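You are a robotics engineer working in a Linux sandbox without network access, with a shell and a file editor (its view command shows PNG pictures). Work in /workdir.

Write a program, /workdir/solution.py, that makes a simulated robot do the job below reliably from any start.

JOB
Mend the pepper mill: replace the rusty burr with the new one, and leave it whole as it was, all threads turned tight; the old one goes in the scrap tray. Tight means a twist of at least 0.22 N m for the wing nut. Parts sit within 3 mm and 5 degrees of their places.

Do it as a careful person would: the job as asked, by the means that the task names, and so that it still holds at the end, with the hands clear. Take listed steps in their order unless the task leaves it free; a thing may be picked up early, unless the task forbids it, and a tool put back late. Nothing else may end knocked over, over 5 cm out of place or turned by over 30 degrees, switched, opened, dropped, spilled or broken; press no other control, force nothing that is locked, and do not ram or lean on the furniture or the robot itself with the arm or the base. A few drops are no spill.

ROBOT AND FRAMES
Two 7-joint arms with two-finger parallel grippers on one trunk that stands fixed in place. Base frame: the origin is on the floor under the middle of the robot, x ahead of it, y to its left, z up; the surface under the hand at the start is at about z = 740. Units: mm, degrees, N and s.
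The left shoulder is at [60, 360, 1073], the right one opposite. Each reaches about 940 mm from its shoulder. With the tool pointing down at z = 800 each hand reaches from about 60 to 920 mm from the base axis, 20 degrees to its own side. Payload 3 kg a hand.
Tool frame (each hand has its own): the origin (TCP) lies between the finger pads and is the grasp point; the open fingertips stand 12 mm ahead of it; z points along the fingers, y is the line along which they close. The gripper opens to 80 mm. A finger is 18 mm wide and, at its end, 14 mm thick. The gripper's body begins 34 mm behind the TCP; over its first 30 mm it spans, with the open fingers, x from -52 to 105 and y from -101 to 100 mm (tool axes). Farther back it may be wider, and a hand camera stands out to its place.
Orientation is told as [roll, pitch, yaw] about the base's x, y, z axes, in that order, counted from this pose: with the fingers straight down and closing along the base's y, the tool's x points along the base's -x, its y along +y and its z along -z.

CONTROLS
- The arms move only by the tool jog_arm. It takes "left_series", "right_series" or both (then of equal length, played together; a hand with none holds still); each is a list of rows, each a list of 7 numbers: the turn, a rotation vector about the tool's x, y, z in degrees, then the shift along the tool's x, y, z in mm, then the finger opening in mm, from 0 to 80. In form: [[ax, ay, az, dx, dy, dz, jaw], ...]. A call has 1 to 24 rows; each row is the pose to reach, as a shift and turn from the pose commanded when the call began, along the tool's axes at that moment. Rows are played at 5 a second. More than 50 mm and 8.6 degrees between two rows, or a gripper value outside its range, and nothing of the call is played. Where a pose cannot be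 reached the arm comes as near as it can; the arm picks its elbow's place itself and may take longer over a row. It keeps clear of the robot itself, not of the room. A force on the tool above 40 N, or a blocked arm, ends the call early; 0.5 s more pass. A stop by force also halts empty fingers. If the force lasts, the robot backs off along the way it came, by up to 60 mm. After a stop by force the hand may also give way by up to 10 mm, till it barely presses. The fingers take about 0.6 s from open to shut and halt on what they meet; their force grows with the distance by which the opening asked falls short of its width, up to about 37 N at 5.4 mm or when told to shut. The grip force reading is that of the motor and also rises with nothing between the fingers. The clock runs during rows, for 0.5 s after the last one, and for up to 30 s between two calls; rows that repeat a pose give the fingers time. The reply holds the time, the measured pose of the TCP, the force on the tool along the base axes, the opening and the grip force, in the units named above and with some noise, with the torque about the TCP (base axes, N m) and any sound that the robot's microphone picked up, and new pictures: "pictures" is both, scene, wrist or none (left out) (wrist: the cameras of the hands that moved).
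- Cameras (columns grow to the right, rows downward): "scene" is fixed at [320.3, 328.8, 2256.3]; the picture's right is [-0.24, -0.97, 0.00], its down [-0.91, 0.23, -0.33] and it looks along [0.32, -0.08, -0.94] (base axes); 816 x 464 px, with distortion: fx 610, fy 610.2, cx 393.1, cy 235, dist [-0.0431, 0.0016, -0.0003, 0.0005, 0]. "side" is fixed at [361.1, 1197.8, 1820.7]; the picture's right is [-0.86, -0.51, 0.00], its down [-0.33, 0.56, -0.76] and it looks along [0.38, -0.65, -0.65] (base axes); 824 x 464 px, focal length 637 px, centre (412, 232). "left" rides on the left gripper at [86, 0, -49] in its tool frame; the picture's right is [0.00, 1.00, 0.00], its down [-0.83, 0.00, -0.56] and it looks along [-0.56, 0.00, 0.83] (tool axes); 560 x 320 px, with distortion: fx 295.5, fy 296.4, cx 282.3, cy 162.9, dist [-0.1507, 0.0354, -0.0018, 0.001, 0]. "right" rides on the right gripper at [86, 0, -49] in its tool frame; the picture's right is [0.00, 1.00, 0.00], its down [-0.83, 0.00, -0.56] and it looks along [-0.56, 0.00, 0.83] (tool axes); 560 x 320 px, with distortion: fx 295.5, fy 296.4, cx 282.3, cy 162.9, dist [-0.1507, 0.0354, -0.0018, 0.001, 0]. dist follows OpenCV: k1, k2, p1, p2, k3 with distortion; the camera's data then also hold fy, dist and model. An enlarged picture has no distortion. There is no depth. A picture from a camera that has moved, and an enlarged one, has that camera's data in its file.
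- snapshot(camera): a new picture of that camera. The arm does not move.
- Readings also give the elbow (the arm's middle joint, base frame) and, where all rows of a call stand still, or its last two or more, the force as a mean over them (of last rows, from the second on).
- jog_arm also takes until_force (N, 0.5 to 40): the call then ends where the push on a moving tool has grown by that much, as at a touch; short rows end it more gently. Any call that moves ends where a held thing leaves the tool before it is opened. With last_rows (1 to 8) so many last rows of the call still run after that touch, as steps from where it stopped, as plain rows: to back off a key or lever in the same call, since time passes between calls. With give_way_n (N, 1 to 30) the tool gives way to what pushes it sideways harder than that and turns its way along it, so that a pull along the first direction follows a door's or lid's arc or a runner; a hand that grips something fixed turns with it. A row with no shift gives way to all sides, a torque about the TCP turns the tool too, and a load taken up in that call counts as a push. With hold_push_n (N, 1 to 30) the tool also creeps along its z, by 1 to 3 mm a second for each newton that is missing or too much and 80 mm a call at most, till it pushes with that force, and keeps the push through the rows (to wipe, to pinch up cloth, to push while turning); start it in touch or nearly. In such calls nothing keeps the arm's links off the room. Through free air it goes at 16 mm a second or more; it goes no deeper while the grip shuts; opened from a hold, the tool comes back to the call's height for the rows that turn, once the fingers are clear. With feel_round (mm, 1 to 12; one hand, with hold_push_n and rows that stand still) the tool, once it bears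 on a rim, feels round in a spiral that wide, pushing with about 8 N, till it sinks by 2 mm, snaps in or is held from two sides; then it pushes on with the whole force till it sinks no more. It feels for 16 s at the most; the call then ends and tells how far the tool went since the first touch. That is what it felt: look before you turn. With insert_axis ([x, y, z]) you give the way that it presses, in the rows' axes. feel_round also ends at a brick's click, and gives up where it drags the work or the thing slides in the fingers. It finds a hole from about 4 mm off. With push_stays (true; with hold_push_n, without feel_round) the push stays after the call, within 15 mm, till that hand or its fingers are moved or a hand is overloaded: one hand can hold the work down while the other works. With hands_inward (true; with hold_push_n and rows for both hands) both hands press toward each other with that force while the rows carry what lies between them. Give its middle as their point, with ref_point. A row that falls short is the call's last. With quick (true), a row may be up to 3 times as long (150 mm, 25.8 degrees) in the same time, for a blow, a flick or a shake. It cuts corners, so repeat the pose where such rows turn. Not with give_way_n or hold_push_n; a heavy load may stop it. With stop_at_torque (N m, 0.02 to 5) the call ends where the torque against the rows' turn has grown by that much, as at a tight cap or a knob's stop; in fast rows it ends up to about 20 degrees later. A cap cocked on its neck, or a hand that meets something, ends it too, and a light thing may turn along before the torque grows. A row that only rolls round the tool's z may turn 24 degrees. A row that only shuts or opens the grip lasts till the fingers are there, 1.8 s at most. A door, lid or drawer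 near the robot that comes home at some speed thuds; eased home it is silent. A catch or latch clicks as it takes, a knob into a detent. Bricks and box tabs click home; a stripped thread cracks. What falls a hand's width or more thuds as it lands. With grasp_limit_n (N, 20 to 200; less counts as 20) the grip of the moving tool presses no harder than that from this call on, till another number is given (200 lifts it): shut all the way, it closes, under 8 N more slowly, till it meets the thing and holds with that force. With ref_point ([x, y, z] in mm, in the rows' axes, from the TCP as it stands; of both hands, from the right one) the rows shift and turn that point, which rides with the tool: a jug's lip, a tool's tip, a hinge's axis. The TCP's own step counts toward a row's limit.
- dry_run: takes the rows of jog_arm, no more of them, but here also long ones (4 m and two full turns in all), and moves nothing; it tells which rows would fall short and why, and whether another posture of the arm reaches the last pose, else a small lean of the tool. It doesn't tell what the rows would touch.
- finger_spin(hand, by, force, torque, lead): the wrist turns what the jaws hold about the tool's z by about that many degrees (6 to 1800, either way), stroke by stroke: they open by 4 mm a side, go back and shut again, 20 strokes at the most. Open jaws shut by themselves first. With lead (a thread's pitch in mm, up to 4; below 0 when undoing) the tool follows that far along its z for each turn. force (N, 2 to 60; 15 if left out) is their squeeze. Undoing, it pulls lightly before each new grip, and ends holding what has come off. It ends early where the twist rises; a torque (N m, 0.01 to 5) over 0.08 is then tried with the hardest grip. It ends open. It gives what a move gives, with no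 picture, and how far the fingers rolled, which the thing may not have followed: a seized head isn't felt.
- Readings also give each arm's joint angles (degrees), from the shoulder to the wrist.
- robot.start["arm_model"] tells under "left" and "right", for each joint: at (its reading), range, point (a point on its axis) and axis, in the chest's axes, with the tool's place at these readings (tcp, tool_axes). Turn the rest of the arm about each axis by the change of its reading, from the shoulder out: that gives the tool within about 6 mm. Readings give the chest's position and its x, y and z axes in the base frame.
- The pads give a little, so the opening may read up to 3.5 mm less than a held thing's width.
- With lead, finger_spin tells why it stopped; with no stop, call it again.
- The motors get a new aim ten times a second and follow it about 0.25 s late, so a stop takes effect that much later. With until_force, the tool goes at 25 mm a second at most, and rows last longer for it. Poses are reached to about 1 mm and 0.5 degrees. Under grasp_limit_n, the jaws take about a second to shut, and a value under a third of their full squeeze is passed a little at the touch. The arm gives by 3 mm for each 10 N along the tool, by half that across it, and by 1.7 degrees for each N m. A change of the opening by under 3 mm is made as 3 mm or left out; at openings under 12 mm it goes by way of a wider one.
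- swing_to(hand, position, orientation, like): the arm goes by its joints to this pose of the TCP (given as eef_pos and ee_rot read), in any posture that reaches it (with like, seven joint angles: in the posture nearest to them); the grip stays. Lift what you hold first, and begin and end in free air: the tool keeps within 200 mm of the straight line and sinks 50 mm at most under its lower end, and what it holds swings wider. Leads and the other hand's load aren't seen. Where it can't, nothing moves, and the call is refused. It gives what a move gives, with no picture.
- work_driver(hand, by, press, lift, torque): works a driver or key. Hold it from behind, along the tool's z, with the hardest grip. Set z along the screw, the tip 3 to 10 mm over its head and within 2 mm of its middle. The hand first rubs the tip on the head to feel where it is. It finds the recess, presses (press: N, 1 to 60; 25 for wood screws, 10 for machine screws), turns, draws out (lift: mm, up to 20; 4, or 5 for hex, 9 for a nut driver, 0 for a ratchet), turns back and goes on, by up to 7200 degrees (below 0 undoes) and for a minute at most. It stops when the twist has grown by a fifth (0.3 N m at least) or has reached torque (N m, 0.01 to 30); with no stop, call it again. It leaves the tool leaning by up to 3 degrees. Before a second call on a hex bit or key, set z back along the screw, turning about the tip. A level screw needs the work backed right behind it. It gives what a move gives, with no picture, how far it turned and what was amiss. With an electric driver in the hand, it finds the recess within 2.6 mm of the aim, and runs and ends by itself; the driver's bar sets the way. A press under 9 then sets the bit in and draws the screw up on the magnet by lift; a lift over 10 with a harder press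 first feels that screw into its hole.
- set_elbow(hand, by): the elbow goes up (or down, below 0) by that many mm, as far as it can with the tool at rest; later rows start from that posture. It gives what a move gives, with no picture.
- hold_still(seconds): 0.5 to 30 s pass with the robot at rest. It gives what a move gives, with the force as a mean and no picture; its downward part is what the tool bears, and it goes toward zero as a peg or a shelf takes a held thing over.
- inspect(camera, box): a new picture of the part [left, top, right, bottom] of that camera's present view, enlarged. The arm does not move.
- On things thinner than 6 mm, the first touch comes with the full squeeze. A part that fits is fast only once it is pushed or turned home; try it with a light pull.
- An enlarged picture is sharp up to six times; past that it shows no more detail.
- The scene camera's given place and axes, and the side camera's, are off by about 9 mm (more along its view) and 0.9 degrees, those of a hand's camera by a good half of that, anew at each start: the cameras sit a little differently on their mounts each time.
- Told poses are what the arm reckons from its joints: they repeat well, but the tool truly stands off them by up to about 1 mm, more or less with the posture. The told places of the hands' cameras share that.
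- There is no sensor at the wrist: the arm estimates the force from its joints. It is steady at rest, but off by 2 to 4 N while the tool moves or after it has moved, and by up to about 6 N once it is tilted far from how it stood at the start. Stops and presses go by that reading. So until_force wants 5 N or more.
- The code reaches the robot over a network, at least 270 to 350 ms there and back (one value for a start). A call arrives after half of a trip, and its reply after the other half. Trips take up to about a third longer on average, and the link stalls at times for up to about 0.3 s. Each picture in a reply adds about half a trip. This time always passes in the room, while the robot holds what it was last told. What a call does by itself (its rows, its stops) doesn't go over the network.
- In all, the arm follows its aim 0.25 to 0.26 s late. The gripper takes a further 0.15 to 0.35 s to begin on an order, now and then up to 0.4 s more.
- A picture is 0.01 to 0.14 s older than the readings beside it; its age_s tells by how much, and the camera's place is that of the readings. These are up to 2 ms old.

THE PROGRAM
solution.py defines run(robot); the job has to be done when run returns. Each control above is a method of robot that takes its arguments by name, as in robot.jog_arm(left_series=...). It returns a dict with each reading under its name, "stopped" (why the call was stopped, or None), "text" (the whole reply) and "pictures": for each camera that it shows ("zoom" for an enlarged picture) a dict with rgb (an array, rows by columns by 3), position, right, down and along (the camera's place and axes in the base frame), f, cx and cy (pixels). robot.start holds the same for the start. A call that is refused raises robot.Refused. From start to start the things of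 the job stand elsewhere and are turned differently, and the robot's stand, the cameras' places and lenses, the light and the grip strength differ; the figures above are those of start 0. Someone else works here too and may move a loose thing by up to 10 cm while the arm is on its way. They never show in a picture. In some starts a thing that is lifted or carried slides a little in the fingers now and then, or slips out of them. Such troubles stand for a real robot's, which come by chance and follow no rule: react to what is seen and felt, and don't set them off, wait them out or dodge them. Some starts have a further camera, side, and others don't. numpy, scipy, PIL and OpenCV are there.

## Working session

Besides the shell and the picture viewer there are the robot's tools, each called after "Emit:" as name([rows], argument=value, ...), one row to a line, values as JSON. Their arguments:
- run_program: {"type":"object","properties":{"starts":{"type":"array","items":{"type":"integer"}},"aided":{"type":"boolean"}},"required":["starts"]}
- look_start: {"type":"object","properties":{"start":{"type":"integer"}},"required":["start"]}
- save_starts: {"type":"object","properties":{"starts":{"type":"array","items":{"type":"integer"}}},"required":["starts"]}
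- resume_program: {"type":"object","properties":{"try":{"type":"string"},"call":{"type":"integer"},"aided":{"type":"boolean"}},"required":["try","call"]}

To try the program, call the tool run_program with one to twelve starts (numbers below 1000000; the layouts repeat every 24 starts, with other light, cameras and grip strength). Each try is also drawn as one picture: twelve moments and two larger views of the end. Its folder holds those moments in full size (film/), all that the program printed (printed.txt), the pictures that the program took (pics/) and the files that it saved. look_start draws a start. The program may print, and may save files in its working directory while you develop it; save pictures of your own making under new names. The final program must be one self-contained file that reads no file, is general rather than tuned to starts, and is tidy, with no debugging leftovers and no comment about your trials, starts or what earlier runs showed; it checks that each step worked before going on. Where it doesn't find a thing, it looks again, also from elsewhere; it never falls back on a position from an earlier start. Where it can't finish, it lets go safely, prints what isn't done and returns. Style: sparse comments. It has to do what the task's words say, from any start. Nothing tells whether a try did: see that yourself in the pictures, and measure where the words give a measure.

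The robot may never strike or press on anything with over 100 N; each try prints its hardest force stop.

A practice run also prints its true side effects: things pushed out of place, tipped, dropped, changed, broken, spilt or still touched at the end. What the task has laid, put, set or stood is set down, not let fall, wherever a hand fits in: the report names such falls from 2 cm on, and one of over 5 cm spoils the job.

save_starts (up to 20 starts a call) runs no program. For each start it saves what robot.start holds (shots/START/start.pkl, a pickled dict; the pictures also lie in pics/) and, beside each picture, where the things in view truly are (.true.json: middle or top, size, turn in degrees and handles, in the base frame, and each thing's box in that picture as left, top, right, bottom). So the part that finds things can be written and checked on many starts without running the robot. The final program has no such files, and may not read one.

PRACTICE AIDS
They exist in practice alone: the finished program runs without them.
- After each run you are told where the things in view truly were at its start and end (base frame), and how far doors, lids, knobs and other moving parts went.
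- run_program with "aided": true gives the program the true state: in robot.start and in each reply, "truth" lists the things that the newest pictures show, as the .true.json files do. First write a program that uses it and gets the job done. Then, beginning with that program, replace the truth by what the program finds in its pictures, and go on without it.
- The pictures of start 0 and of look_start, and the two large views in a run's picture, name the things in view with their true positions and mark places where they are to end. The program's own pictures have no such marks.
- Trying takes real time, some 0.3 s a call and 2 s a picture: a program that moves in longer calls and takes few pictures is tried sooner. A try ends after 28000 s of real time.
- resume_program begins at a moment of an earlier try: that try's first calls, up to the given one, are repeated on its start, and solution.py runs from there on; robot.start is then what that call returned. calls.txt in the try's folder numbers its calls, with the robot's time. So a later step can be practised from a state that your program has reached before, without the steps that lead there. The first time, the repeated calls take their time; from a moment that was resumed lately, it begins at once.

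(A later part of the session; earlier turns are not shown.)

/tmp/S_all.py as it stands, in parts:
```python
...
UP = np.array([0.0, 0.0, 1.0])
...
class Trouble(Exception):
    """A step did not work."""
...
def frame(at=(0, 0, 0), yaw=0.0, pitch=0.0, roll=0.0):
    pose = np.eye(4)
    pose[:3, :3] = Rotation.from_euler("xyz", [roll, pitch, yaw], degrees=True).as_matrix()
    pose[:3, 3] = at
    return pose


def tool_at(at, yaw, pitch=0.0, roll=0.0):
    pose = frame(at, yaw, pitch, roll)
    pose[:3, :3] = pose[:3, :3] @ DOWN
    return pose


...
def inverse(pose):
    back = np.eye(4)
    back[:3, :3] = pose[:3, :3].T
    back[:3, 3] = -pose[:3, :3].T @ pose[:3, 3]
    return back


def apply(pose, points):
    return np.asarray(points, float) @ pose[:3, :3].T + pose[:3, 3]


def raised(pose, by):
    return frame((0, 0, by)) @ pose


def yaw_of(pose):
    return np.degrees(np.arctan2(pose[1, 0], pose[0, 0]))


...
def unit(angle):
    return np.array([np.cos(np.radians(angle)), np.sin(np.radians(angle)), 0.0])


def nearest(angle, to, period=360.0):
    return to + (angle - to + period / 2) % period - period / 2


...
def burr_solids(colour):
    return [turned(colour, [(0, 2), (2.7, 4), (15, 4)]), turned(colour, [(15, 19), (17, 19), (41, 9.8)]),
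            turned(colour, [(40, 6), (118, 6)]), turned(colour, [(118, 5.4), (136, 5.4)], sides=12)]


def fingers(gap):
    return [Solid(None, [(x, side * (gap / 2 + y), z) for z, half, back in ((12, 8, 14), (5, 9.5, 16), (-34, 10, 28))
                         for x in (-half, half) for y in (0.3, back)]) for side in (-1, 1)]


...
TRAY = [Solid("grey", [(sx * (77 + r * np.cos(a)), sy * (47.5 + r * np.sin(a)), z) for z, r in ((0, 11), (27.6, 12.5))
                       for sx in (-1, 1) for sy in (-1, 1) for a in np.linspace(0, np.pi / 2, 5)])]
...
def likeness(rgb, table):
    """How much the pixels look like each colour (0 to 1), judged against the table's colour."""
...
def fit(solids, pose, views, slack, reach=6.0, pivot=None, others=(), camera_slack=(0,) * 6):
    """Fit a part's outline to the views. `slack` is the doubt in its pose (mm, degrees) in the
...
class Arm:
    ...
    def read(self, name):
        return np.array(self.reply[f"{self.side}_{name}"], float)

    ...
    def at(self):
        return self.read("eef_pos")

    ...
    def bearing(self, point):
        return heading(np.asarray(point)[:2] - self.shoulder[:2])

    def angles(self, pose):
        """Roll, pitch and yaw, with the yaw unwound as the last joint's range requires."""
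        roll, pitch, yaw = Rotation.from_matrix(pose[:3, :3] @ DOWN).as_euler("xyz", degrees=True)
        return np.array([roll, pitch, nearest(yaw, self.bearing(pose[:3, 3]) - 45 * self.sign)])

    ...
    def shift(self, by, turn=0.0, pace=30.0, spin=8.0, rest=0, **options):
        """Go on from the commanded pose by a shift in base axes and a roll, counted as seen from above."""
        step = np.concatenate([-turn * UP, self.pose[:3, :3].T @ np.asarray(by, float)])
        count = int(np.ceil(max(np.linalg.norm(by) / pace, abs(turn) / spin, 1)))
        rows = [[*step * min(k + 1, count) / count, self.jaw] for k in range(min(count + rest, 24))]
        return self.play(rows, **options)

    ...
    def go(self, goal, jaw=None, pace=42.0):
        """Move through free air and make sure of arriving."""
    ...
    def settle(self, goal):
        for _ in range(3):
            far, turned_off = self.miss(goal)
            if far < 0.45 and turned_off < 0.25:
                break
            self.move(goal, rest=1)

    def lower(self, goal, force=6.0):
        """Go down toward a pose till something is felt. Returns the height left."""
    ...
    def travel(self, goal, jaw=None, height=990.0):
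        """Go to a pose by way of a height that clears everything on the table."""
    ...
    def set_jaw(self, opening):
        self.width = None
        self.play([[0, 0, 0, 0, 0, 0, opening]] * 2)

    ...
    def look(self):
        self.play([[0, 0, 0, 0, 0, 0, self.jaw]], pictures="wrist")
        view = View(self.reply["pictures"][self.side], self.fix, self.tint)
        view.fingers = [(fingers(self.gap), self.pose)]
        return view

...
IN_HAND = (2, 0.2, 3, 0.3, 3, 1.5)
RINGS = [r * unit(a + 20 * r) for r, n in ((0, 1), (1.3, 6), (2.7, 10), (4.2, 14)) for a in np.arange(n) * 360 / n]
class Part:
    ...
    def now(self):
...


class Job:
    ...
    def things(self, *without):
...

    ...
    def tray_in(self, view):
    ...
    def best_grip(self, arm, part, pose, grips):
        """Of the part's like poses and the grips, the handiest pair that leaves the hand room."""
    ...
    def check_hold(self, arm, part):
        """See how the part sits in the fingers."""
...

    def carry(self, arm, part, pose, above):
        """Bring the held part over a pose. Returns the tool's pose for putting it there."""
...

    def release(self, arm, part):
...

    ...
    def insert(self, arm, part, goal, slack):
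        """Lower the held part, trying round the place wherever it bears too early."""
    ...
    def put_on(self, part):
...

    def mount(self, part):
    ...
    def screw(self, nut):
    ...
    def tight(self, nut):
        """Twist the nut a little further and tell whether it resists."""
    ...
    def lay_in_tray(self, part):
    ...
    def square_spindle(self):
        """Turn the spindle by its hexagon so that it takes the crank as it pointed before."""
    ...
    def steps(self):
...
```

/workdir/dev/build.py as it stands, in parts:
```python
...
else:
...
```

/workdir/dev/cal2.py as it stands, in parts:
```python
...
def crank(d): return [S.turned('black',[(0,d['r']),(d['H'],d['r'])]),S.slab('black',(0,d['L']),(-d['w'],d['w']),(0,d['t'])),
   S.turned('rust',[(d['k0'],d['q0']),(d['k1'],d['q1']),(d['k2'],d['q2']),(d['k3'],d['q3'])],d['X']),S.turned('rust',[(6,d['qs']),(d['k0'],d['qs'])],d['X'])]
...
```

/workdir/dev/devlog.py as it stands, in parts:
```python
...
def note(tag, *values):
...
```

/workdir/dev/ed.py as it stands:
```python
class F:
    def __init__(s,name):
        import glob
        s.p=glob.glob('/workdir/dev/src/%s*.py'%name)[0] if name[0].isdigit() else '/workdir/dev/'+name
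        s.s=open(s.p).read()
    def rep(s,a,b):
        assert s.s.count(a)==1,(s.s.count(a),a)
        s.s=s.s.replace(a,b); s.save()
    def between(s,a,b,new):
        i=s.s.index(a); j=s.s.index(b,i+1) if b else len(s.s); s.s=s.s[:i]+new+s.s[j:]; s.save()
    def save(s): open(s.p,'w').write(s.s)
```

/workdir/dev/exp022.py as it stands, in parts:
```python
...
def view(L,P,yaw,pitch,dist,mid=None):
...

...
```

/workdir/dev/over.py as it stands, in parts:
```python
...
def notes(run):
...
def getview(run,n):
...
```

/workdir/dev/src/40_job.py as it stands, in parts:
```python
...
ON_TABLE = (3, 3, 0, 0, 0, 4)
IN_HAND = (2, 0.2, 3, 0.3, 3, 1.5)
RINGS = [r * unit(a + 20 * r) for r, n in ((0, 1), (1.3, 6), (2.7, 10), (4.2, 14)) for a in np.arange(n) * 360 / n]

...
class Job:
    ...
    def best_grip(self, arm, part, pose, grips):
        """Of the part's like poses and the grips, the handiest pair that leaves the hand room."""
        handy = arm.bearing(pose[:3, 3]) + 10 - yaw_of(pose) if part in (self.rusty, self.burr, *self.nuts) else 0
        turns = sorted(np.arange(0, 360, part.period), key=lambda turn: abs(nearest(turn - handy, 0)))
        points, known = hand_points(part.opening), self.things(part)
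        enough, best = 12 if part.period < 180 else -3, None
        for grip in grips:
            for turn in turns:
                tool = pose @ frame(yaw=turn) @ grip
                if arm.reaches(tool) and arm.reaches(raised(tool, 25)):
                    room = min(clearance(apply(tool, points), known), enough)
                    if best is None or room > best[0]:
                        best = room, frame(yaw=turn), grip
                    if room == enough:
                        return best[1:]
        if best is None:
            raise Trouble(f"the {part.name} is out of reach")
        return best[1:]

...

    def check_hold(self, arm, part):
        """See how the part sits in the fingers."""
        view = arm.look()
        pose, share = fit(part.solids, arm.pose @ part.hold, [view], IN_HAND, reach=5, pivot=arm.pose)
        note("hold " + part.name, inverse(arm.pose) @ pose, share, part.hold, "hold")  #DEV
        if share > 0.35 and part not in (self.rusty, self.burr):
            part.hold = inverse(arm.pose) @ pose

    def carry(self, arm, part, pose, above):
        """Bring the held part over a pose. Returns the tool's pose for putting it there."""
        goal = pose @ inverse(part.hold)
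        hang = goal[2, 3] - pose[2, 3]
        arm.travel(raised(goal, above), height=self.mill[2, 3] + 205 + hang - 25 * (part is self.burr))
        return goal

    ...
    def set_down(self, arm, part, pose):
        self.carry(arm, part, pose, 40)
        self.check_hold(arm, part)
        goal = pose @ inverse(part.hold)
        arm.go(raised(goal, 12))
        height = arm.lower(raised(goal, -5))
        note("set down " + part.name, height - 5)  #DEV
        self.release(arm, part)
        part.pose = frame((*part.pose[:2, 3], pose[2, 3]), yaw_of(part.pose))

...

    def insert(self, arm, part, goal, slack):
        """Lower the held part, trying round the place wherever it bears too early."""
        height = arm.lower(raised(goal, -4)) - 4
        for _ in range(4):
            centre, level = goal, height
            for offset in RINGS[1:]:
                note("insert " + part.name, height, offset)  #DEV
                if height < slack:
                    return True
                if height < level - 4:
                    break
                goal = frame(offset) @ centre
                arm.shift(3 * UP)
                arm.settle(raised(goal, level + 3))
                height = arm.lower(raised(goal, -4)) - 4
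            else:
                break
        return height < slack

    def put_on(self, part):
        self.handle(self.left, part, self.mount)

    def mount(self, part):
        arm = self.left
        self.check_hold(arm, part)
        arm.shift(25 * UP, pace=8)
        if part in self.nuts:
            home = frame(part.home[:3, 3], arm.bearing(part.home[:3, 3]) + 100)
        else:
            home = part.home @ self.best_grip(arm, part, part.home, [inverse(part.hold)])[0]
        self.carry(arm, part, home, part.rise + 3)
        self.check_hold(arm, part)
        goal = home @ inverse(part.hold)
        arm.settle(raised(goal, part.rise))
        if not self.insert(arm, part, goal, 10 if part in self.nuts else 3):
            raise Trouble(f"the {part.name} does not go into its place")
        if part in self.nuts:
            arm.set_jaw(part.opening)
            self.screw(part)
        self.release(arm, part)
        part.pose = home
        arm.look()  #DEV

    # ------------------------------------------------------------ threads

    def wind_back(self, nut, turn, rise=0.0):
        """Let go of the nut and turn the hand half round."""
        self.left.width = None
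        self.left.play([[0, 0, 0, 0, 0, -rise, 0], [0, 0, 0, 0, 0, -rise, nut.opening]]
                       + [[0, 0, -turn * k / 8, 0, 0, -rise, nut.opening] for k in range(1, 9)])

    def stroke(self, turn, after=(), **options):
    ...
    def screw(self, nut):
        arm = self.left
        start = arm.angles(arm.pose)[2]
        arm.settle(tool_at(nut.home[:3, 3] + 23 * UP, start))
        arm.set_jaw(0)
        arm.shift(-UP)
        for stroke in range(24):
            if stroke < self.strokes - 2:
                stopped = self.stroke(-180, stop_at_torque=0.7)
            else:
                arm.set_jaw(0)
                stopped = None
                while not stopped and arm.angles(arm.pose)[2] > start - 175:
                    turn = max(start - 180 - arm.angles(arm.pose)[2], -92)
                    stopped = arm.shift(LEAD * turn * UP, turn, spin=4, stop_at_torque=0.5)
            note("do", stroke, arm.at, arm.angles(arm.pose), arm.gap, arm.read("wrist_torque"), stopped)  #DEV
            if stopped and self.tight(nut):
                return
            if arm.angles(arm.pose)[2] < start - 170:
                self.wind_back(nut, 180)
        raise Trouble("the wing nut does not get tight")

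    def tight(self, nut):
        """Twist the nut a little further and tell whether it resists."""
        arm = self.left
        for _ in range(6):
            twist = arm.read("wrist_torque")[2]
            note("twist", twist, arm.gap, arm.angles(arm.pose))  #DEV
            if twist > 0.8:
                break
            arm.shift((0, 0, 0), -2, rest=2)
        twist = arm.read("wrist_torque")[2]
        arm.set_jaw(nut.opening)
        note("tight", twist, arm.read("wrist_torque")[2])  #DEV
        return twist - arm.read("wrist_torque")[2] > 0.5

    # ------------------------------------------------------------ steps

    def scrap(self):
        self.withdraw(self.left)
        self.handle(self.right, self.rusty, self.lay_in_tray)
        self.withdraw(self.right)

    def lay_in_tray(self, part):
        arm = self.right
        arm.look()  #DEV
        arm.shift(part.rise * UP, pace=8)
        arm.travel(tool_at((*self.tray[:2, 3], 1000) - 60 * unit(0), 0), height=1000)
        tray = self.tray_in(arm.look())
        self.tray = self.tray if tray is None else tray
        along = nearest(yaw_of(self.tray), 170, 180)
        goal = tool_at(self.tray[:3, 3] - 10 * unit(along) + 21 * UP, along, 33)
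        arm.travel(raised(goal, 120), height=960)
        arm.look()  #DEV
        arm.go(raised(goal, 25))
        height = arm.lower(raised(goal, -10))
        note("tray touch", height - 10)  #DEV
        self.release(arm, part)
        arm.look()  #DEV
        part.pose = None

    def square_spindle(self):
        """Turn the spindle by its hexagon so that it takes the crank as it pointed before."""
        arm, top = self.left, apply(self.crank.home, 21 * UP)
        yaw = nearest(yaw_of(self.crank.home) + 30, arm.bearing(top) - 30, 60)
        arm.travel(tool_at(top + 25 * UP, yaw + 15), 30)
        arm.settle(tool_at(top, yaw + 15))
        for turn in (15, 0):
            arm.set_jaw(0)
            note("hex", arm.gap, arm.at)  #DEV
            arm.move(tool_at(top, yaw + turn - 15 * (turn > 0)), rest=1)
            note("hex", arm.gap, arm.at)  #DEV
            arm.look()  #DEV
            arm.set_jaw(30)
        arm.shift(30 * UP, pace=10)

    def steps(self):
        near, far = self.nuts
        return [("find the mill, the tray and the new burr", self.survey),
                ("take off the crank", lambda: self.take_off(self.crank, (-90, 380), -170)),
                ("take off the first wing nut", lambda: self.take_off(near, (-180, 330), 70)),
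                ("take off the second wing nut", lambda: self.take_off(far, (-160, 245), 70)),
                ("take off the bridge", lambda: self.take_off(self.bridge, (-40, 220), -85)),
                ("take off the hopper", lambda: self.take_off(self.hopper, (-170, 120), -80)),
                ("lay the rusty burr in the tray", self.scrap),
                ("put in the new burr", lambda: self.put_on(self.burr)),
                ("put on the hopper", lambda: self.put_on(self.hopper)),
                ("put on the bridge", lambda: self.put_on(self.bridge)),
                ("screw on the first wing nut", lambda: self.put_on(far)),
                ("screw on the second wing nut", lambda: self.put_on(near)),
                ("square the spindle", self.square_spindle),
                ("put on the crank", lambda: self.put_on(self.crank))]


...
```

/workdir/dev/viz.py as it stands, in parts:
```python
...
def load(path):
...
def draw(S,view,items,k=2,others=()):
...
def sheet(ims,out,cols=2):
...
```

View /tmp/m1.png

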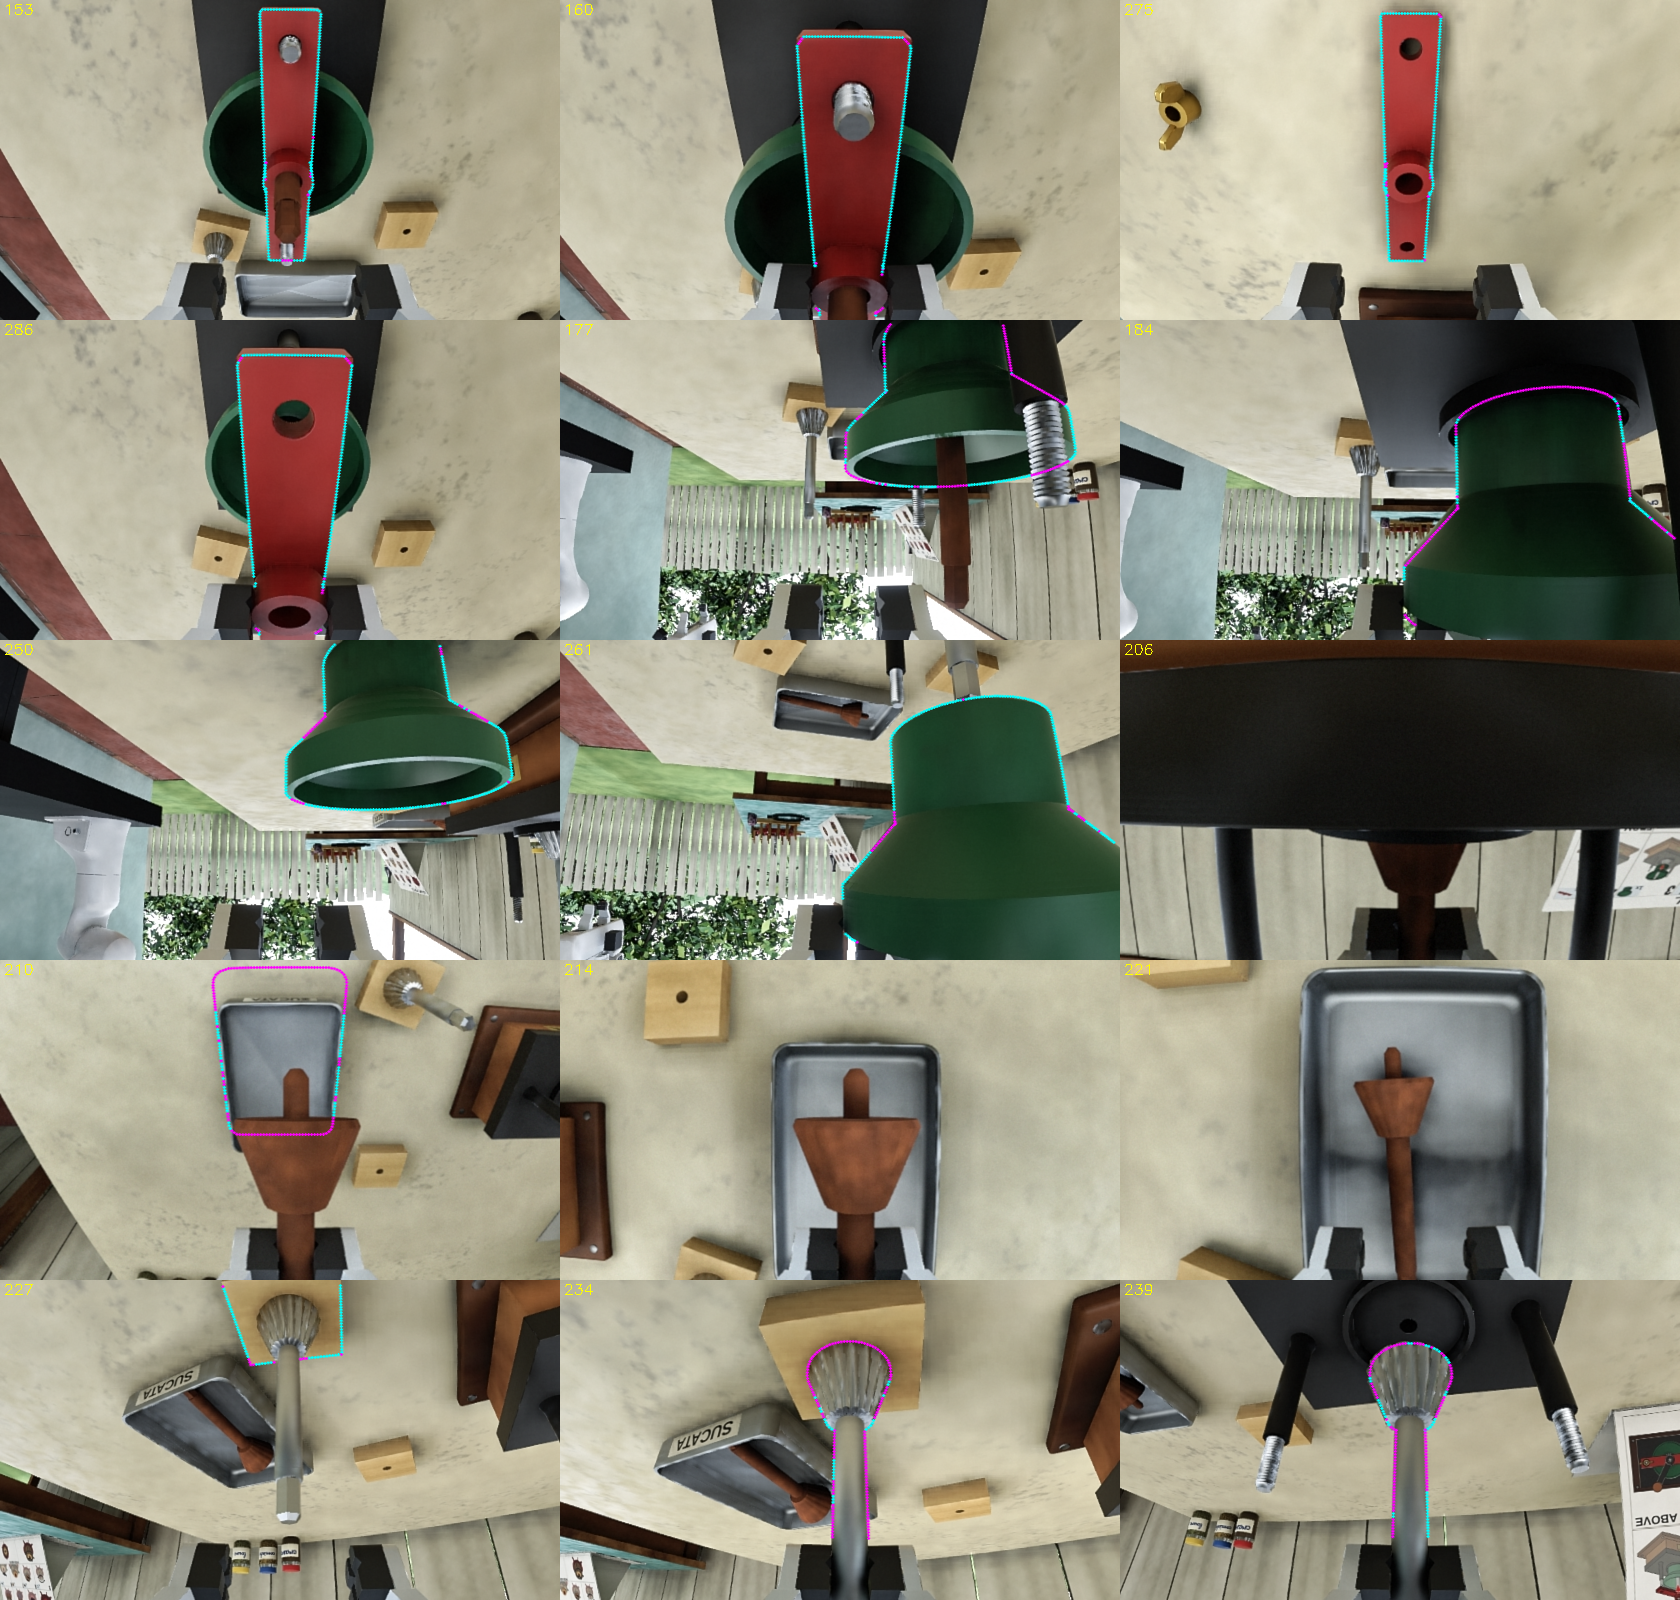

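```bash
cd /workdir; python - <<'E'
import sys; sys.path.insert(0,'dev')
from ed import F
f=F('20')
f.rep('def likeness(rgb, table):','def likeness(rgb, table, loose=False):')
f.rep('expit((warm - yellow - 0.46) / 0.06)','expit((warm - yellow - (0.3 if loose else 0.55)) / 0.07)')
f.rep('like = likeness(strip, view.table)','like = likeness(strip, view.table, loose=True)')
f.rep('''    return {
        "red"''','''    wood = expit((yellow - 0.17) / 0.04) * expit((0.33 - warm) / 0.04) * expit((warm - 0.05) / 0.03)
    return {
        "red"''')
f.rep('''"wood": expit((yellow - 0.17) / 0.04) * expit((0.33 - warm) / 0.04) * expit((warm - 0.05) / 0.03),''','"wood": wood,')
f.rep('''"steel": expit((light + 1.1) / 0.12) * expit((-yellow - 0.04) / 0.025),''','''"steel": expit((light + 1.15) / 0.1) * (1 - wood),''')
E
python - <<'E'
import sys; sys.path.insert(0,'/workdir/dev')
from over import *
np.set_printoptions(precision=1,suppress=True)
run='/workdir/runs/026_start0'; N=notes(run); ims=[]
def pr(p): 
    from scipy.spatial.transform import Rotation as R
    return p[:3,3],R.from_matrix(p[:3,:3]).as_euler('xyz',degrees=True)
mill=pickle.load(open(run+'/state12.pkl','rb'))[2]['mill']
for n in (153,160,165,275,282,286,234,239):
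    v,tool=getview(run,n)
    for k,t,vals in N:
        if k==n and t.startswith(('sighted','hold')):
            sol=S.BRIDGE if 'bridge' in t else S.burr_solids('steel')[1:2]
            if t.startswith('hold'):
                p0=tool@vals[2]; piv=S.frame(tool[:3,3],S.yaw_of(tool))
                p,sh=S.fit(sol,p0,[v],(1,.3,4,1.5,4,2) if 'bridge' in t else (0.3,0.3,4,0,0,0),reach=5,pivot=piv,others=[] if 'bridge' in t else [(S.burr_solids(None)[2:],p0)])
                print(n,t,*pr(p),'tool',tool[:3,3],round(sh,2))
            else:
                p,sh=S.fit(sol,vals[2],[v],S.ON_TABLE,reach=4); print(n,t,*pr(p),round(sh,2))
            ims.append(draw(S,v,[(sol,p)],1))
v,tool=getview(run,246); sol=S.burr_solids('steel')[1:2]; p0=mill@S.frame((0,0,53))
for dz in (0,4,8,15):
    p,sh=S.fit(sol,S.raised(p0,dz),[v],(.5,.5,4,0,0,0),reach=5); print(dz,*pr(p),sh)
ims.append(draw(S,v,[(sol,p0)],1))
sheet(ims,'/tmp/m1.png',3)
E
```

```text
153 sighted bridge [799.6 119.6 872.8] [  0.    0.  -90.1] 0.91
160 hold bridge [800. 120. 873.] [ -0.1  -0.  -90.1] tool [800.  119.3 897.1] 0.95
165 hold bridge [760.5 340.9 780.5] [ -0.    0.2 -86.7] tool [760.6 340.3 804.4] 0.98
275 sighted bridge [760.1 338.5 740.8] [  0.    0.  -86.7] 0.95
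282 hold bridge [760.3 337.3 741.7] [  0.1  -0.4 -86.7] tool [760.2 338.1 765.4] 0.93
286 hold bridge [800.6 121.9 940. ] [ -0.1   0.  -89.7] tool [800.7 121.  963.8] 0.95
234 hold new burr [715.5 -80.6 747.7] [ -0.    0.2 -26.3] tool [715.9 -80.5 849.2] 0.49
239 hold new burr [799.8 119.6 828.3] [  0.1  -0.2 -10.2] tool [799.4 119.7 930.8] 0.58
0 [799.6 119.  794.1] [  0.    0.  -90.1] 0.273972602739726
4 [799.6 119.  794.6] [  0.    0.  -90.1] 0.2465753424657534
8 [799.5 119.2 795.4] [  0.    0.  -90.1] 0.1917808219178082
15 [799.7 119.5 808.8] [  0.    0.  -90.1] 0.0
```

View /tmp/m1.png

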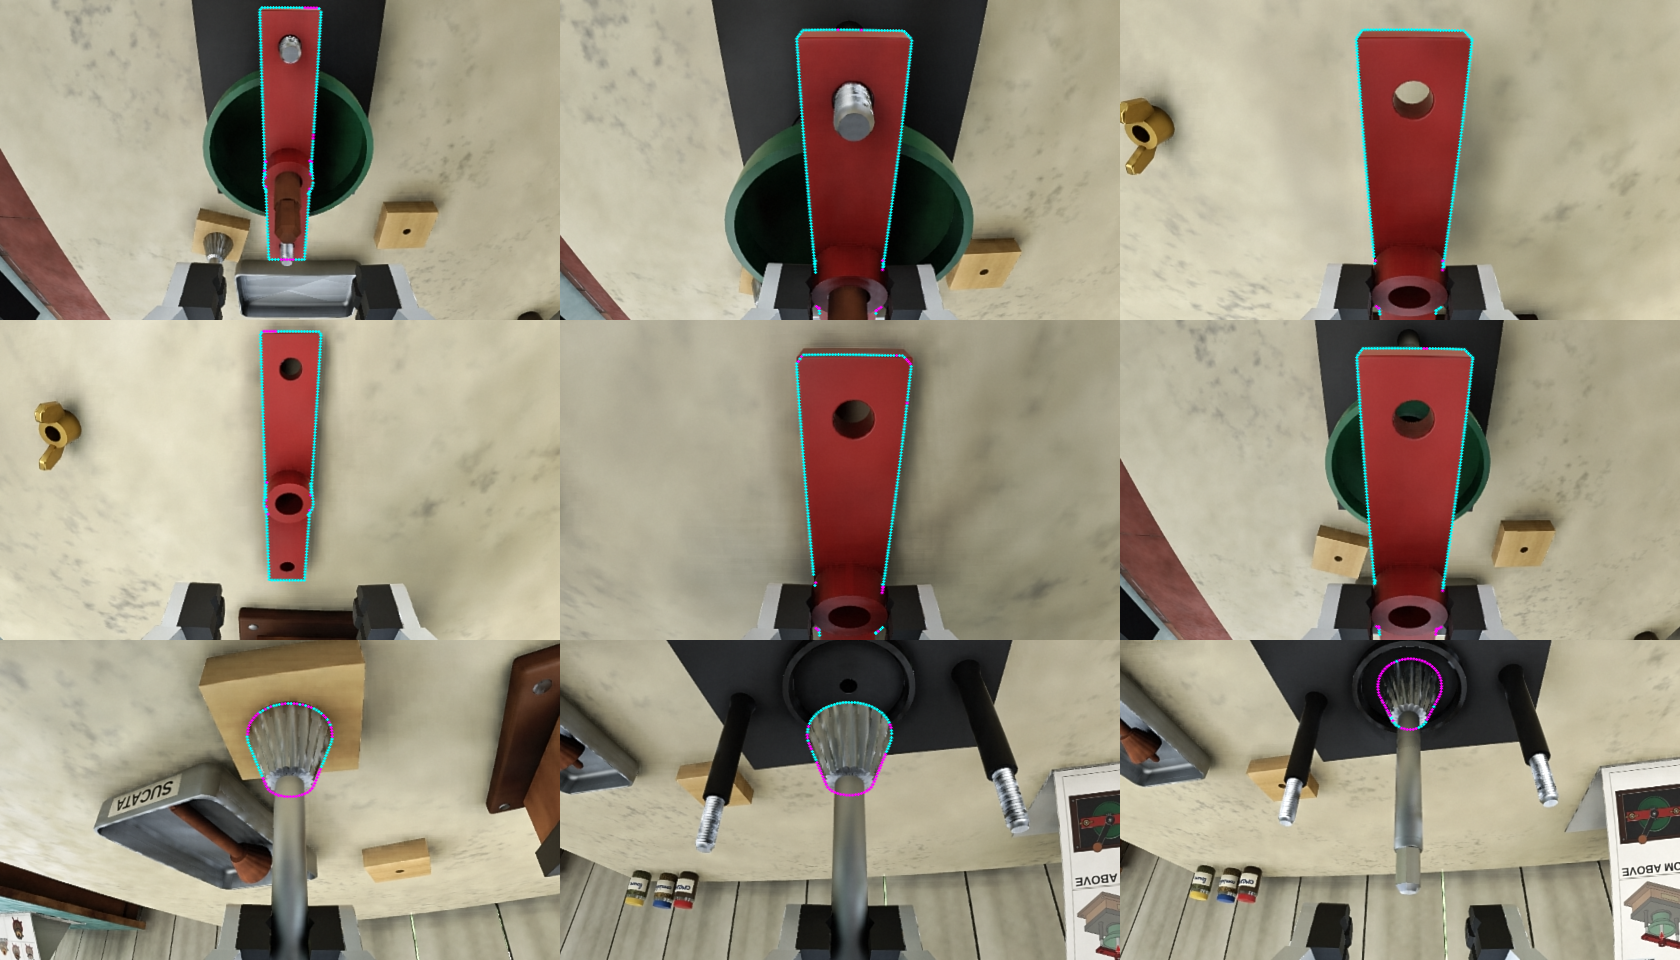

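```bash
cd /workdir; python - <<'E'
import sys; sys.path.insert(0,'/workdir/dev')
from over import *
np.set_printoptions(precision=2,suppress=True,linewidth=200)
v,tool=getview('/workdir/runs/026_start0',282)
px=v.rgb[20:42,290]; t=np.log((px*(v.table.mean()/v.table)+12)/(v.table.mean()+12))
print(px.astype(int).T); print((t[:,0]-t[:,1])); print(t[:,1]-t[:,2])
E
```

```text
[[130 130 126 123 121 124 118 132 101 101 106 108 111 115 122  98 115 136 142 142 141 141]
 [120 121 116 113 111 114 106 116  75  68  70  71  72  72  73  36  39  50  53  51  51  49]
 [100 101  97  94  91  95  88  98  58  53  55  56  58  59  61  27  34  47  51  50  48  47]]
[0.04 0.04 0.05 0.05 0.05 0.05 0.07 0.09 0.23 0.32 0.33 0.34 0.35 0.38 0.42 0.8  0.88 0.84 0.83 0.86 0.85 0.89]
[ 0.04  0.04  0.04  0.04  0.05  0.04  0.04  0.03  0.1   0.09  0.09  0.08  0.07  0.05  0.03  0.11 -0.   -0.06 -0.08 -0.1  -0.06 -0.08]
```

```bash
cd /workdir; python - <<'E'
import sys; sys.path.insert(0,'dev')
from ed import F
f=F('20')
f.rep('''"red": expit((warm - yellow - (0.3 if loose else 0.55)) / 0.07) * expit((warm - 0.35) / 0.06),''',
'''"red": expit((warm - yellow - (0.12 if loose else 0.55)) / 0.06) * expit((warm - (0.2 if loose else 0.35)) / 0.05),''')
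f=F('40')
f.rep('IN_HAND = (2, 0.2, 3, 0.3, 3, 1.5)\n','IN_HAND = (1, 0.3, 4, 1.5, 4, 2)\n')
f.rep("enough, best = 12 if part.period < 180 else -3, None","enough, best = 12 if part in (self.rusty, self.burr) else 0, None")
f.between('    def check_hold(','    def carry(','''    def check_hold(self, arm, part):
        """See how the part sits in the fingers."""
        view = arm.look()
        solids, slack = (part.solids[1:2], (0.2, 0.2, 4, 0, 0, 0)) if part is self.burr else (part.solids, IN_HAND)
        pivot = frame(arm.at, yaw_of(arm.pose))
        pose, share = fit(solids, part.now, [view], slack, reach=7, pivot=pivot)
        note("hold " + part.name, inverse(arm.pose) @ pose, share, inverse(pivot) @ pose, inverse(pivot) @ part.now)  #DEV
        if share > 0.35:
            part.hold = inverse(arm.pose) @ pose

''')
f.rep('''            else:
                self.check_hold(arm, part)
                note("home " + part.name, arm.pose @ part.hold, 0, part.home)  #DEV
''','')
f.between('    def insert(','    def put_on(','''    def insert(self, arm, part, home, slack):
        """Lower the held part into place, trying round about wherever it bears too early."""
        centre, level, tries = home, np.inf, 0
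        while tries < len(RINGS):
            aim = frame(RINGS[tries]) @ centre
            goal = aim @ inverse(part.hold)
            if tries:
                arm.shift(3 * UP)
            arm.settle(raised(goal, level + 3 if tries else part.rise))
            height = arm.lower(raised(goal, -4)) - 4
            if height > slack and height < level - 4:
                self.check_hold(arm, part)
                height = part.now[2, 3] - home[2, 3]
            note("insert " + part.name, height, RINGS[tries])  #DEV
            if height < slack:
                return True
            if height < level - 4:
                centre, level, tries = aim, height, 0
            tries += 1
        return False

''')
f.between('    def mount(','    # ------------------------------------------------------------ threads','''    def mount(self, part):
        arm = self.left
        arm.shift(25 * UP, pace=8)
        if part in self.nuts:
            home = frame(part.home[:3, 3], arm.bearing(part.home[:3, 3]) + 100)
        else:
            home = part.home @ self.best_grip(arm, part, part.home, [inverse(part.hold)])[0]
        self.carry(arm, part, home, part.rise + 3)
        self.check_hold(arm, part)
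        if not self.insert(arm, part, home, 10.5 if part in self.nuts else 3.5):
            raise Trouble(f"the {part.name} does not go into its place")
        if part in self.nuts:
            arm.set_jaw(part.opening)
            self.screw(part)
        self.release(arm, part)
        part.pose = home
        pose, share = fit(part.solids, home, [arm.look()], (0.5, 0.5, 4, 2, 2, 3), reach=5, others=self.things(part))
        note("seated " + part.name, pose, share, inverse(home) @ pose)  #DEV

''')
f.between('    def tight(','    # ------------------------------------------------------------ steps','''    def tight(self, nut):
        """Twist the nut on by small steps, let go and tell whether it resisted."""
        arm = self.left
        for _ in range(8):
            arm.shift((0, 0, 0), -2.5, rest=2)
            twist = arm.read("wrist_torque")[2]
            note("twist", twist, arm.gap, arm.angles(arm.pose))  #DEV
            if twist > 0.95:
                break
        arm.set_jaw(nut.opening)
        note("tight", twist, arm.read("wrist_torque")[2])  #DEV
        return twist - arm.read("wrist_torque")[2] > 0.65

    def retighten(self, nut):
        arm = self.left
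        start = nearest(yaw_of(nut.pose), arm.bearing(nut.home[:3, 3]) + 15, 180)
        arm.travel(tool_at(nut.home[:3, 3] + 45 * UP, start), nut.opening, height=nut.home[2, 3] + 65)
        grasp = tool_at(nut.home[:3, 3] + 16 * UP, start)
        arm.lower(grasp, force=9)
        arm.settle(grasp)
        arm.set_jaw(0)
        for _ in range(5):
            arm.shift((0, 0, 0), -20, spin=4, stop_at_torque=0.5)
            arm.look()  #DEV
            if self.tight(nut):
                break
            arm.set_jaw(0)
        arm.look()  #DEV
        arm.shift(30 * UP, pace=10)

''')
f.rep('''            if stopped and self.tight(nut):
                return
''','''            if stopped and self.tight(nut):
                nut.home = frame(nut.home[:3, 3], yaw_of(arm.pose) + 180)
                return
''')
f.rep('''        part.pose = home
        pose, share''','''        part.pose = home = part.home if part in self.nuts else home
        pose, share''')
f.rep('''                ("square the spindle"''','''                ("tighten the first wing nut again", lambda: self.retighten(far)),
                ("tighten the second wing nut again", lambda: self.retighten(near)),
                ("square the spindle"''')
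f.between('    def lay_in_tray(','    def square_spindle(','''    def lay_in_tray(self, part):
        arm = self.right
        arm.shift(part.rise * UP, pace=8)
        arm.go(raised(arm.pose, 1000 - arm.at[2]))
        arm.go(tool_at((*(self.tray[:2, 3] - 50 * unit(0)[:2]), 1000), 0, -20))
        for _ in range(4):
            along = nearest(yaw_of(self.tray), 170, 180)
            goal = tool_at(self.tray[:3, 3] - 5 * unit(along) + 21 * UP, along, 33)
            arm.travel(frame(60 * unit(along)) @ raised(goal, 170), height=930)
            known = [thing for thing in self.things() if thing[0] is not TRAY]
            tray, share = fit(TRAY, self.tray, [arm.look()], (6, 6, 0, 0, 0, 5), reach=10, others=known)
            note("tray again", tray, share)  #DEV
            if share > 0.4:
                break
            arm.go(frame(110 * unit(along - 90)) @ raised(arm.pose, 90))
            tray = self.tray_in(arm.look())
            self.tray = self.tray if tray is None else tray
        else:
            raise Trouble("the scrap tray is not to be found")
        goal = tray @ inverse(self.tray) @ goal
        self.tray = tray
        arm.go(raised(goal, 60))
        arm.go(raised(goal, 25))
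        height = arm.lower(raised(goal, -10))
        note("tray touch", height - 10)  #DEV
        self.release(arm, part)
        arm.look()  #DEV
        part.pose = None

''')
f.between('    def square_spindle(','    def steps(','''    def square_spindle(self):
        """Turn the spindle by its hexagon so that it takes the crank as it pointed before."""
        arm, top = self.left, apply(self.crank.home, 16 * UP)
        yaw = nearest(yaw_of(self.crank.home) + 30, arm.bearing(top) - 90, 60)
        arm.travel(tool_at(top + 25 * UP, yaw + 16), 30, height=top[2] + 25)
        arm.lower(tool_at(top, yaw + 16), force=9)
        for turn in (-16, 0):
            arm.set_jaw(0)
            note("hex", arm.gap, arm.at)  #DEV
            arm.shift((0, 0, 0), turn)
            note("hex", arm.gap, arm.at)  #DEV
            arm.set_jaw(30)
        arm.look()  #DEV
        arm.shift(30 * UP, pace=10)

''')
f.rep("        arm.look()  #DEV\n        arm.shift(30 * UP, pace=10)\n\n    def steps","        arm.look()  #DEV\n        arm.shift(30 * UP, pace=10)\n\n    def steps")
E
python dev/build.py
```

```text
1194 lines
```

Emit:
run_program(starts=[1,2,3,4,5,6], aided=true)

```text
start 1: the program ran to its end; ended at 58 s after 30 calls; force stops 0; side effects: none; picture: runs/028_start1/film.png
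truly, at the start (base frame, mm): burr middle [701.0, -22.0, 813.0], turned -99.0 degrees; green hopper middle [800.0, 120.0, 840.0], turned -90.0 degrees; red bridge middle [800.0, 120.0, 883.0], turned -90.0 degrees; crank middle [833.0, 101.0, 927.0], turned -30.0 degrees; wing nut middle [800.0, 180.0, 892.0], turned -90.0 degrees; wing nut middle [800.0, 60.0, 892.0], turned -90.0 degrees; rusty burr middle [800.0, 120.0, 861.0], turned -90.0 degrees; scrap tray top [820.0, -195.0, 744.0], turned -90.0 degrees; spindle block middle [701.0, -22.0, 750.0], turned -99.0 degrees; scrap tray middle [820.0, -195.0, 754.0], turned -90.0 degrees
truly, at the end (base frame, mm): burr middle [701.0, -22.0, 813.0], turned -99.0 degrees; green hopper middle [800.0, 120.0, 840.0], turned -90.0 degrees; red bridge middle [800.0, 120.0, 883.0], turned -90.0 degrees; crank middle [833.0, 101.0, 927.0], turned -30.0 degrees; wing nut middle [800.0, 180.0, 892.0], turned -90.0 degrees; wing nut middle [800.0, 60.0, 892.0], turned -90.0 degrees; rusty burr middle [800.0, 120.0, 861.0], turned -90.0 degrees; scrap tray top [820.0, -195.0, 744.0], turned -90.0 degrees; spindle block middle [701.0, -22.0, 750.0], turned -99.0 degrees; spindle block middle [950.0, -60.0, 750.0], turned -90.0 degrees; leaflet middle [1212.0, 284.0, 873.0], turned -84.0 degrees
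Stopped: the right hand cannot get to [  41. -354.  990.]. Not done: find the mill, the tray and the new burr; take off the crank; take off the first wing nut; take off the second wing nut; take off the bridge; take off the hopper; lay the rusty burr in the tray; put in the new burr; put on the hopper; put on the bridge; screw on the first wing nut; screw on the second wing nut; tighten the first wing nut again; tighten the second wing nut again; square the spindle; put on the crank.

start 2: the program ran to its end; ended at 580 s after 270 calls; force stops 0; side effects: none; picture: runs/028_start2/film.png
truly, at the start (base frame, mm): burr middle [637.0, -27.0, 813.0], turned -95.0 degrees; green hopper middle [800.0, 120.0, 840.0], turned -90.0 degrees; red bridge middle [800.0, 120.0, 883.0], turned -90.0 degrees; crank middle [833.0, 101.0, 927.0], turned -30.0 degrees; wing nut middle [800.0, 180.0, 892.0], turned -90.0 degrees; wing nut middle [800.0, 60.0, 892.0], turned -90.0 degrees; rusty burr middle [800.0, 120.0, 861.0], turned -90.0 degrees; scrap tray top [820.0, -195.0, 744.0], turned -90.0 degrees; spindle block middle [637.0, -27.0, 750.0], turned -95.0 degrees
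truly, at the end (base frame, mm): burr middle [800.0, 120.0, 861.0], turned -107.0 degrees; green hopper middle [800.0, 120.0, 840.0], turned -122.0 degrees; red bridge middle [760.0, 339.0, 751.0], turned -86.0 degrees; crank middle [744.0, 514.0, 757.0], turned 22.0 degrees; wing nut middle [619.0, 450.0, 750.0], turned 76.0 degrees; wing nut middle [640.0, 364.0, 750.0], turned 66.0 degrees; rusty burr middle [824.0, -187.0, 757.0], turned 90.0 degrees; scrap tray top [820.0, -195.0, 744.0], turned -90.0 degrees; spindle block middle [637.0, -27.0, 750.0], turned -95.0 degrees; scrap tray middle [820.0, -195.0, 754.0], turned -90.0 degrees; spindle block middle [950.0, -60.0, 750.0], turned -90.0 degrees
Stopped: the hopper is not to be found. Not done: put on the hopper; put on the bridge; screw on the first wing nut; screw on the second wing nut; tighten the first wing nut again; tighten the second wing nut again; square the spindle; put on the crank.

start 3: the program ran to its end; ended at 1110 s after 522 calls; force stops 0; side effects: none; picture: runs/028_start3/film.png
truly, at the start (base frame, mm): burr middle [681.0, -22.0, 813.0], turned -75.0 degrees; green hopper middle [800.0, 120.0, 840.0], turned -90.0 degrees; red bridge middle [800.0, 120.0, 883.0], turned -90.0 degrees; crank middle [833.0, 101.0, 927.0], turned -30.0 degrees; wing nut middle [800.0, 180.0, 892.0], turned -90.0 degrees; wing nut middle [800.0, 60.0, 892.0], turned -90.0 degrees; rusty burr middle [800.0, 120.0, 861.0], turned -90.0 degrees; scrap tray top [820.0, -195.0, 744.0], turned -90.0 degrees
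truly, at the end (base frame, mm): burr middle [801.0, 119.0, 861.0], turned -90.0 degrees; green hopper middle [801.0, 119.0, 840.0], turned -91.0 degrees; red bridge middle [801.0, 119.0, 883.0], turned -90.0 degrees; crank middle [834.0, 100.0, 927.0], turned -30.0 degrees; wing nut middle [800.0, 180.0, 893.0], turned 139.0 degrees; wing nut middle [800.0, 60.0, 892.0], turned 179.0 degrees; rusty burr middle [818.0, -205.0, 757.0], turned 91.0 degrees; scrap tray top [820.0, -195.0, 744.0], turned -90.0 degrees

start 4: the program ran to its end; ended at 1311 s after 656 calls; force stops 0; side effects: mill crank is still touched; picture: runs/028_start4/film.png
truly, at the start (base frame, mm): burr middle [662.0, -29.0, 813.0], turned -118.0 degrees; green hopper middle [800.0, 120.0, 840.0], turned -90.0 degrees; red bridge middle [800.0, 120.0, 883.0], turned -90.0 degrees; crank middle [833.0, 101.0, 927.0], turned -30.0 degrees; wing nut middle [800.0, 180.0, 892.0], turned -90.0 degrees; wing nut middle [800.0, 60.0, 892.0], turned -90.0 degrees; rusty burr middle [800.0, 120.0, 861.0], turned -90.0 degrees; scrap tray top [820.0, -195.0, 744.0], turned -90.0 degrees; spindle block middle [662.0, -29.0, 750.0], turned -118.0 degrees; scrap tray middle [820.0, -195.0, 754.0], turned -90.0 degrees
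truly, at the end (base frame, mm): burr middle [800.0, 119.0, 861.0], turned -126.0 degrees; green hopper middle [801.0, 119.0, 840.0], turned -92.0 degrees; red bridge middle [801.0, 119.0, 883.0], turned -90.0 degrees; crank middle [836.0, 105.0, 944.0], turned -30.0 degrees; wing nut middle [800.0, 180.0, 893.0], turned 85.0 degrees; wing nut middle [800.0, 60.0, 892.0], turned -145.0 degrees; rusty burr middle [823.0, -195.0, 757.0], turned 90.0 degrees; scrap tray top [820.0, -195.0, 744.0], turned -90.0 degrees; spindle block middle [662.0, -29.0, 750.0], turned -118.0 degrees; spindle block middle [950.0, -60.0, 750.0], turned -90.0 degrees; scrap tray middle [820.0, -195.0, 754.0], turned -90.0 degrees
Stopped: the crank does not go into its place. Not done: put on the crank.

start 5: the program ran to its end; ended at 357 s after 145 calls; force stops 0; side effects: none; picture: runs/028_start5/film.png
truly, at the start (base frame, mm): burr middle [751.0, -54.0, 813.0], turned -115.0 degrees; green hopper middle [800.0, 120.0, 840.0], turned -90.0 degrees; red bridge middle [800.0, 120.0, 883.0], turned -90.0 degrees; crank middle [833.0, 101.0, 927.0], turned -30.0 degrees; wing nut middle [800.0, 180.0, 892.0], turned -90.0 degrees; wing nut middle [800.0, 60.0, 892.0], turned -90.0 degrees; rusty burr middle [800.0, 120.0, 861.0], turned -90.0 degrees; scrap tray top [820.0, -195.0, 744.0], turned -90.0 degrees; spindle block middle [751.0, -54.0, 750.0], turned -115.0 degrees
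truly, at the end (base frame, mm): burr middle [751.0, -54.0, 813.0], turned -115.0 degrees; green hopper middle [800.0, 120.0, 840.0], turned -90.0 degrees; red bridge middle [800.0, 120.0, 883.0], turned -90.0 degrees; crank middle [745.0, 514.0, 757.0], turned 22.0 degrees; wing nut middle [620.0, 449.0, 750.0], turned 78.0 degrees; wing nut middle [714.0, -8.0, 747.0], turned 148.0 degrees; rusty burr middle [799.0, 120.0, 861.0], turned -89.0 degrees; scrap tray top [820.0, -195.0, 744.0], turned -90.0 degrees; spindle block middle [751.0, -54.0, 750.0], turned -115.0 degrees; spindle block middle [950.0, -60.0, 750.0], turned -90.0 degrees; scrap tray middle [820.0, -195.0, 754.0], turned -90.0 degrees
Stopped: the wing nut is out of reach. Not done: take off the second wing nut; take off the bridge; take off the hopper; lay the rusty burr in the tray; put in the new burr; put on the hopper; put on the bridge; screw on the first wing nut; screw on the second wing nut; tighten the first wing nut again; tighten the second wing nut again; square the spindle; put on the crank.

start 6: the program ran to its end; ended at 308 s after 126 calls; force stops 0; side effects: none; picture: runs/028_start6/film.png
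truly, at the start (base frame, mm): burr middle [671.0, -23.0, 813.0], turned -85.0 degrees; green hopper middle [800.0, 120.0, 840.0], turned -90.0 degrees; red bridge middle [800.0, 120.0, 883.0], turned -90.0 degrees; crank middle [833.0, 101.0, 927.0], turned -30.0 degrees; wing nut middle [800.0, 180.0, 892.0], turned -90.0 degrees; wing nut middle [800.0, 60.0, 892.0], turned -90.0 degrees; rusty burr middle [800.0, 120.0, 861.0], turned -90.0 degrees; scrap tray top [820.0, -195.0, 744.0], turned -90.0 degrees; spindle block middle [671.0, -23.0, 750.0], turned -85.0 degrees; scrap tray middle [820.0, -195.0, 754.0], turned -90.0 degrees
truly, at the end (base frame, mm): burr middle [671.0, -23.0, 813.0], turned -85.0 degrees; green hopper middle [800.0, 120.0, 840.0], turned -90.0 degrees; red bridge middle [800.0, 120.0, 883.0], turned -90.0 degrees; crank middle [651.0, 443.0, 752.0], turned -1.0 degrees; wing nut middle [800.0, 180.0, 892.0], turned -90.0 degrees; wing nut middle [800.0, 60.0, 892.0], turned -90.0 degrees; rusty burr middle [799.0, 120.0, 861.0], turned -90.0 degrees; scrap tray top [820.0, -195.0, 744.0], turned -90.0 degrees
Stopped: the crank cannot be gripped. Not done: take off the crank; take off the first wing nut; take off the second wing nut; take off the bridge; take off the hopper; lay the rusty burr in the tray; put in the new burr; put on the hopper; put on the bridge; screw on the first wing nut; screw on the second wing nut; tighten the first wing nut again; tighten the second wing nut again; square the spindle; put on the crank.
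```

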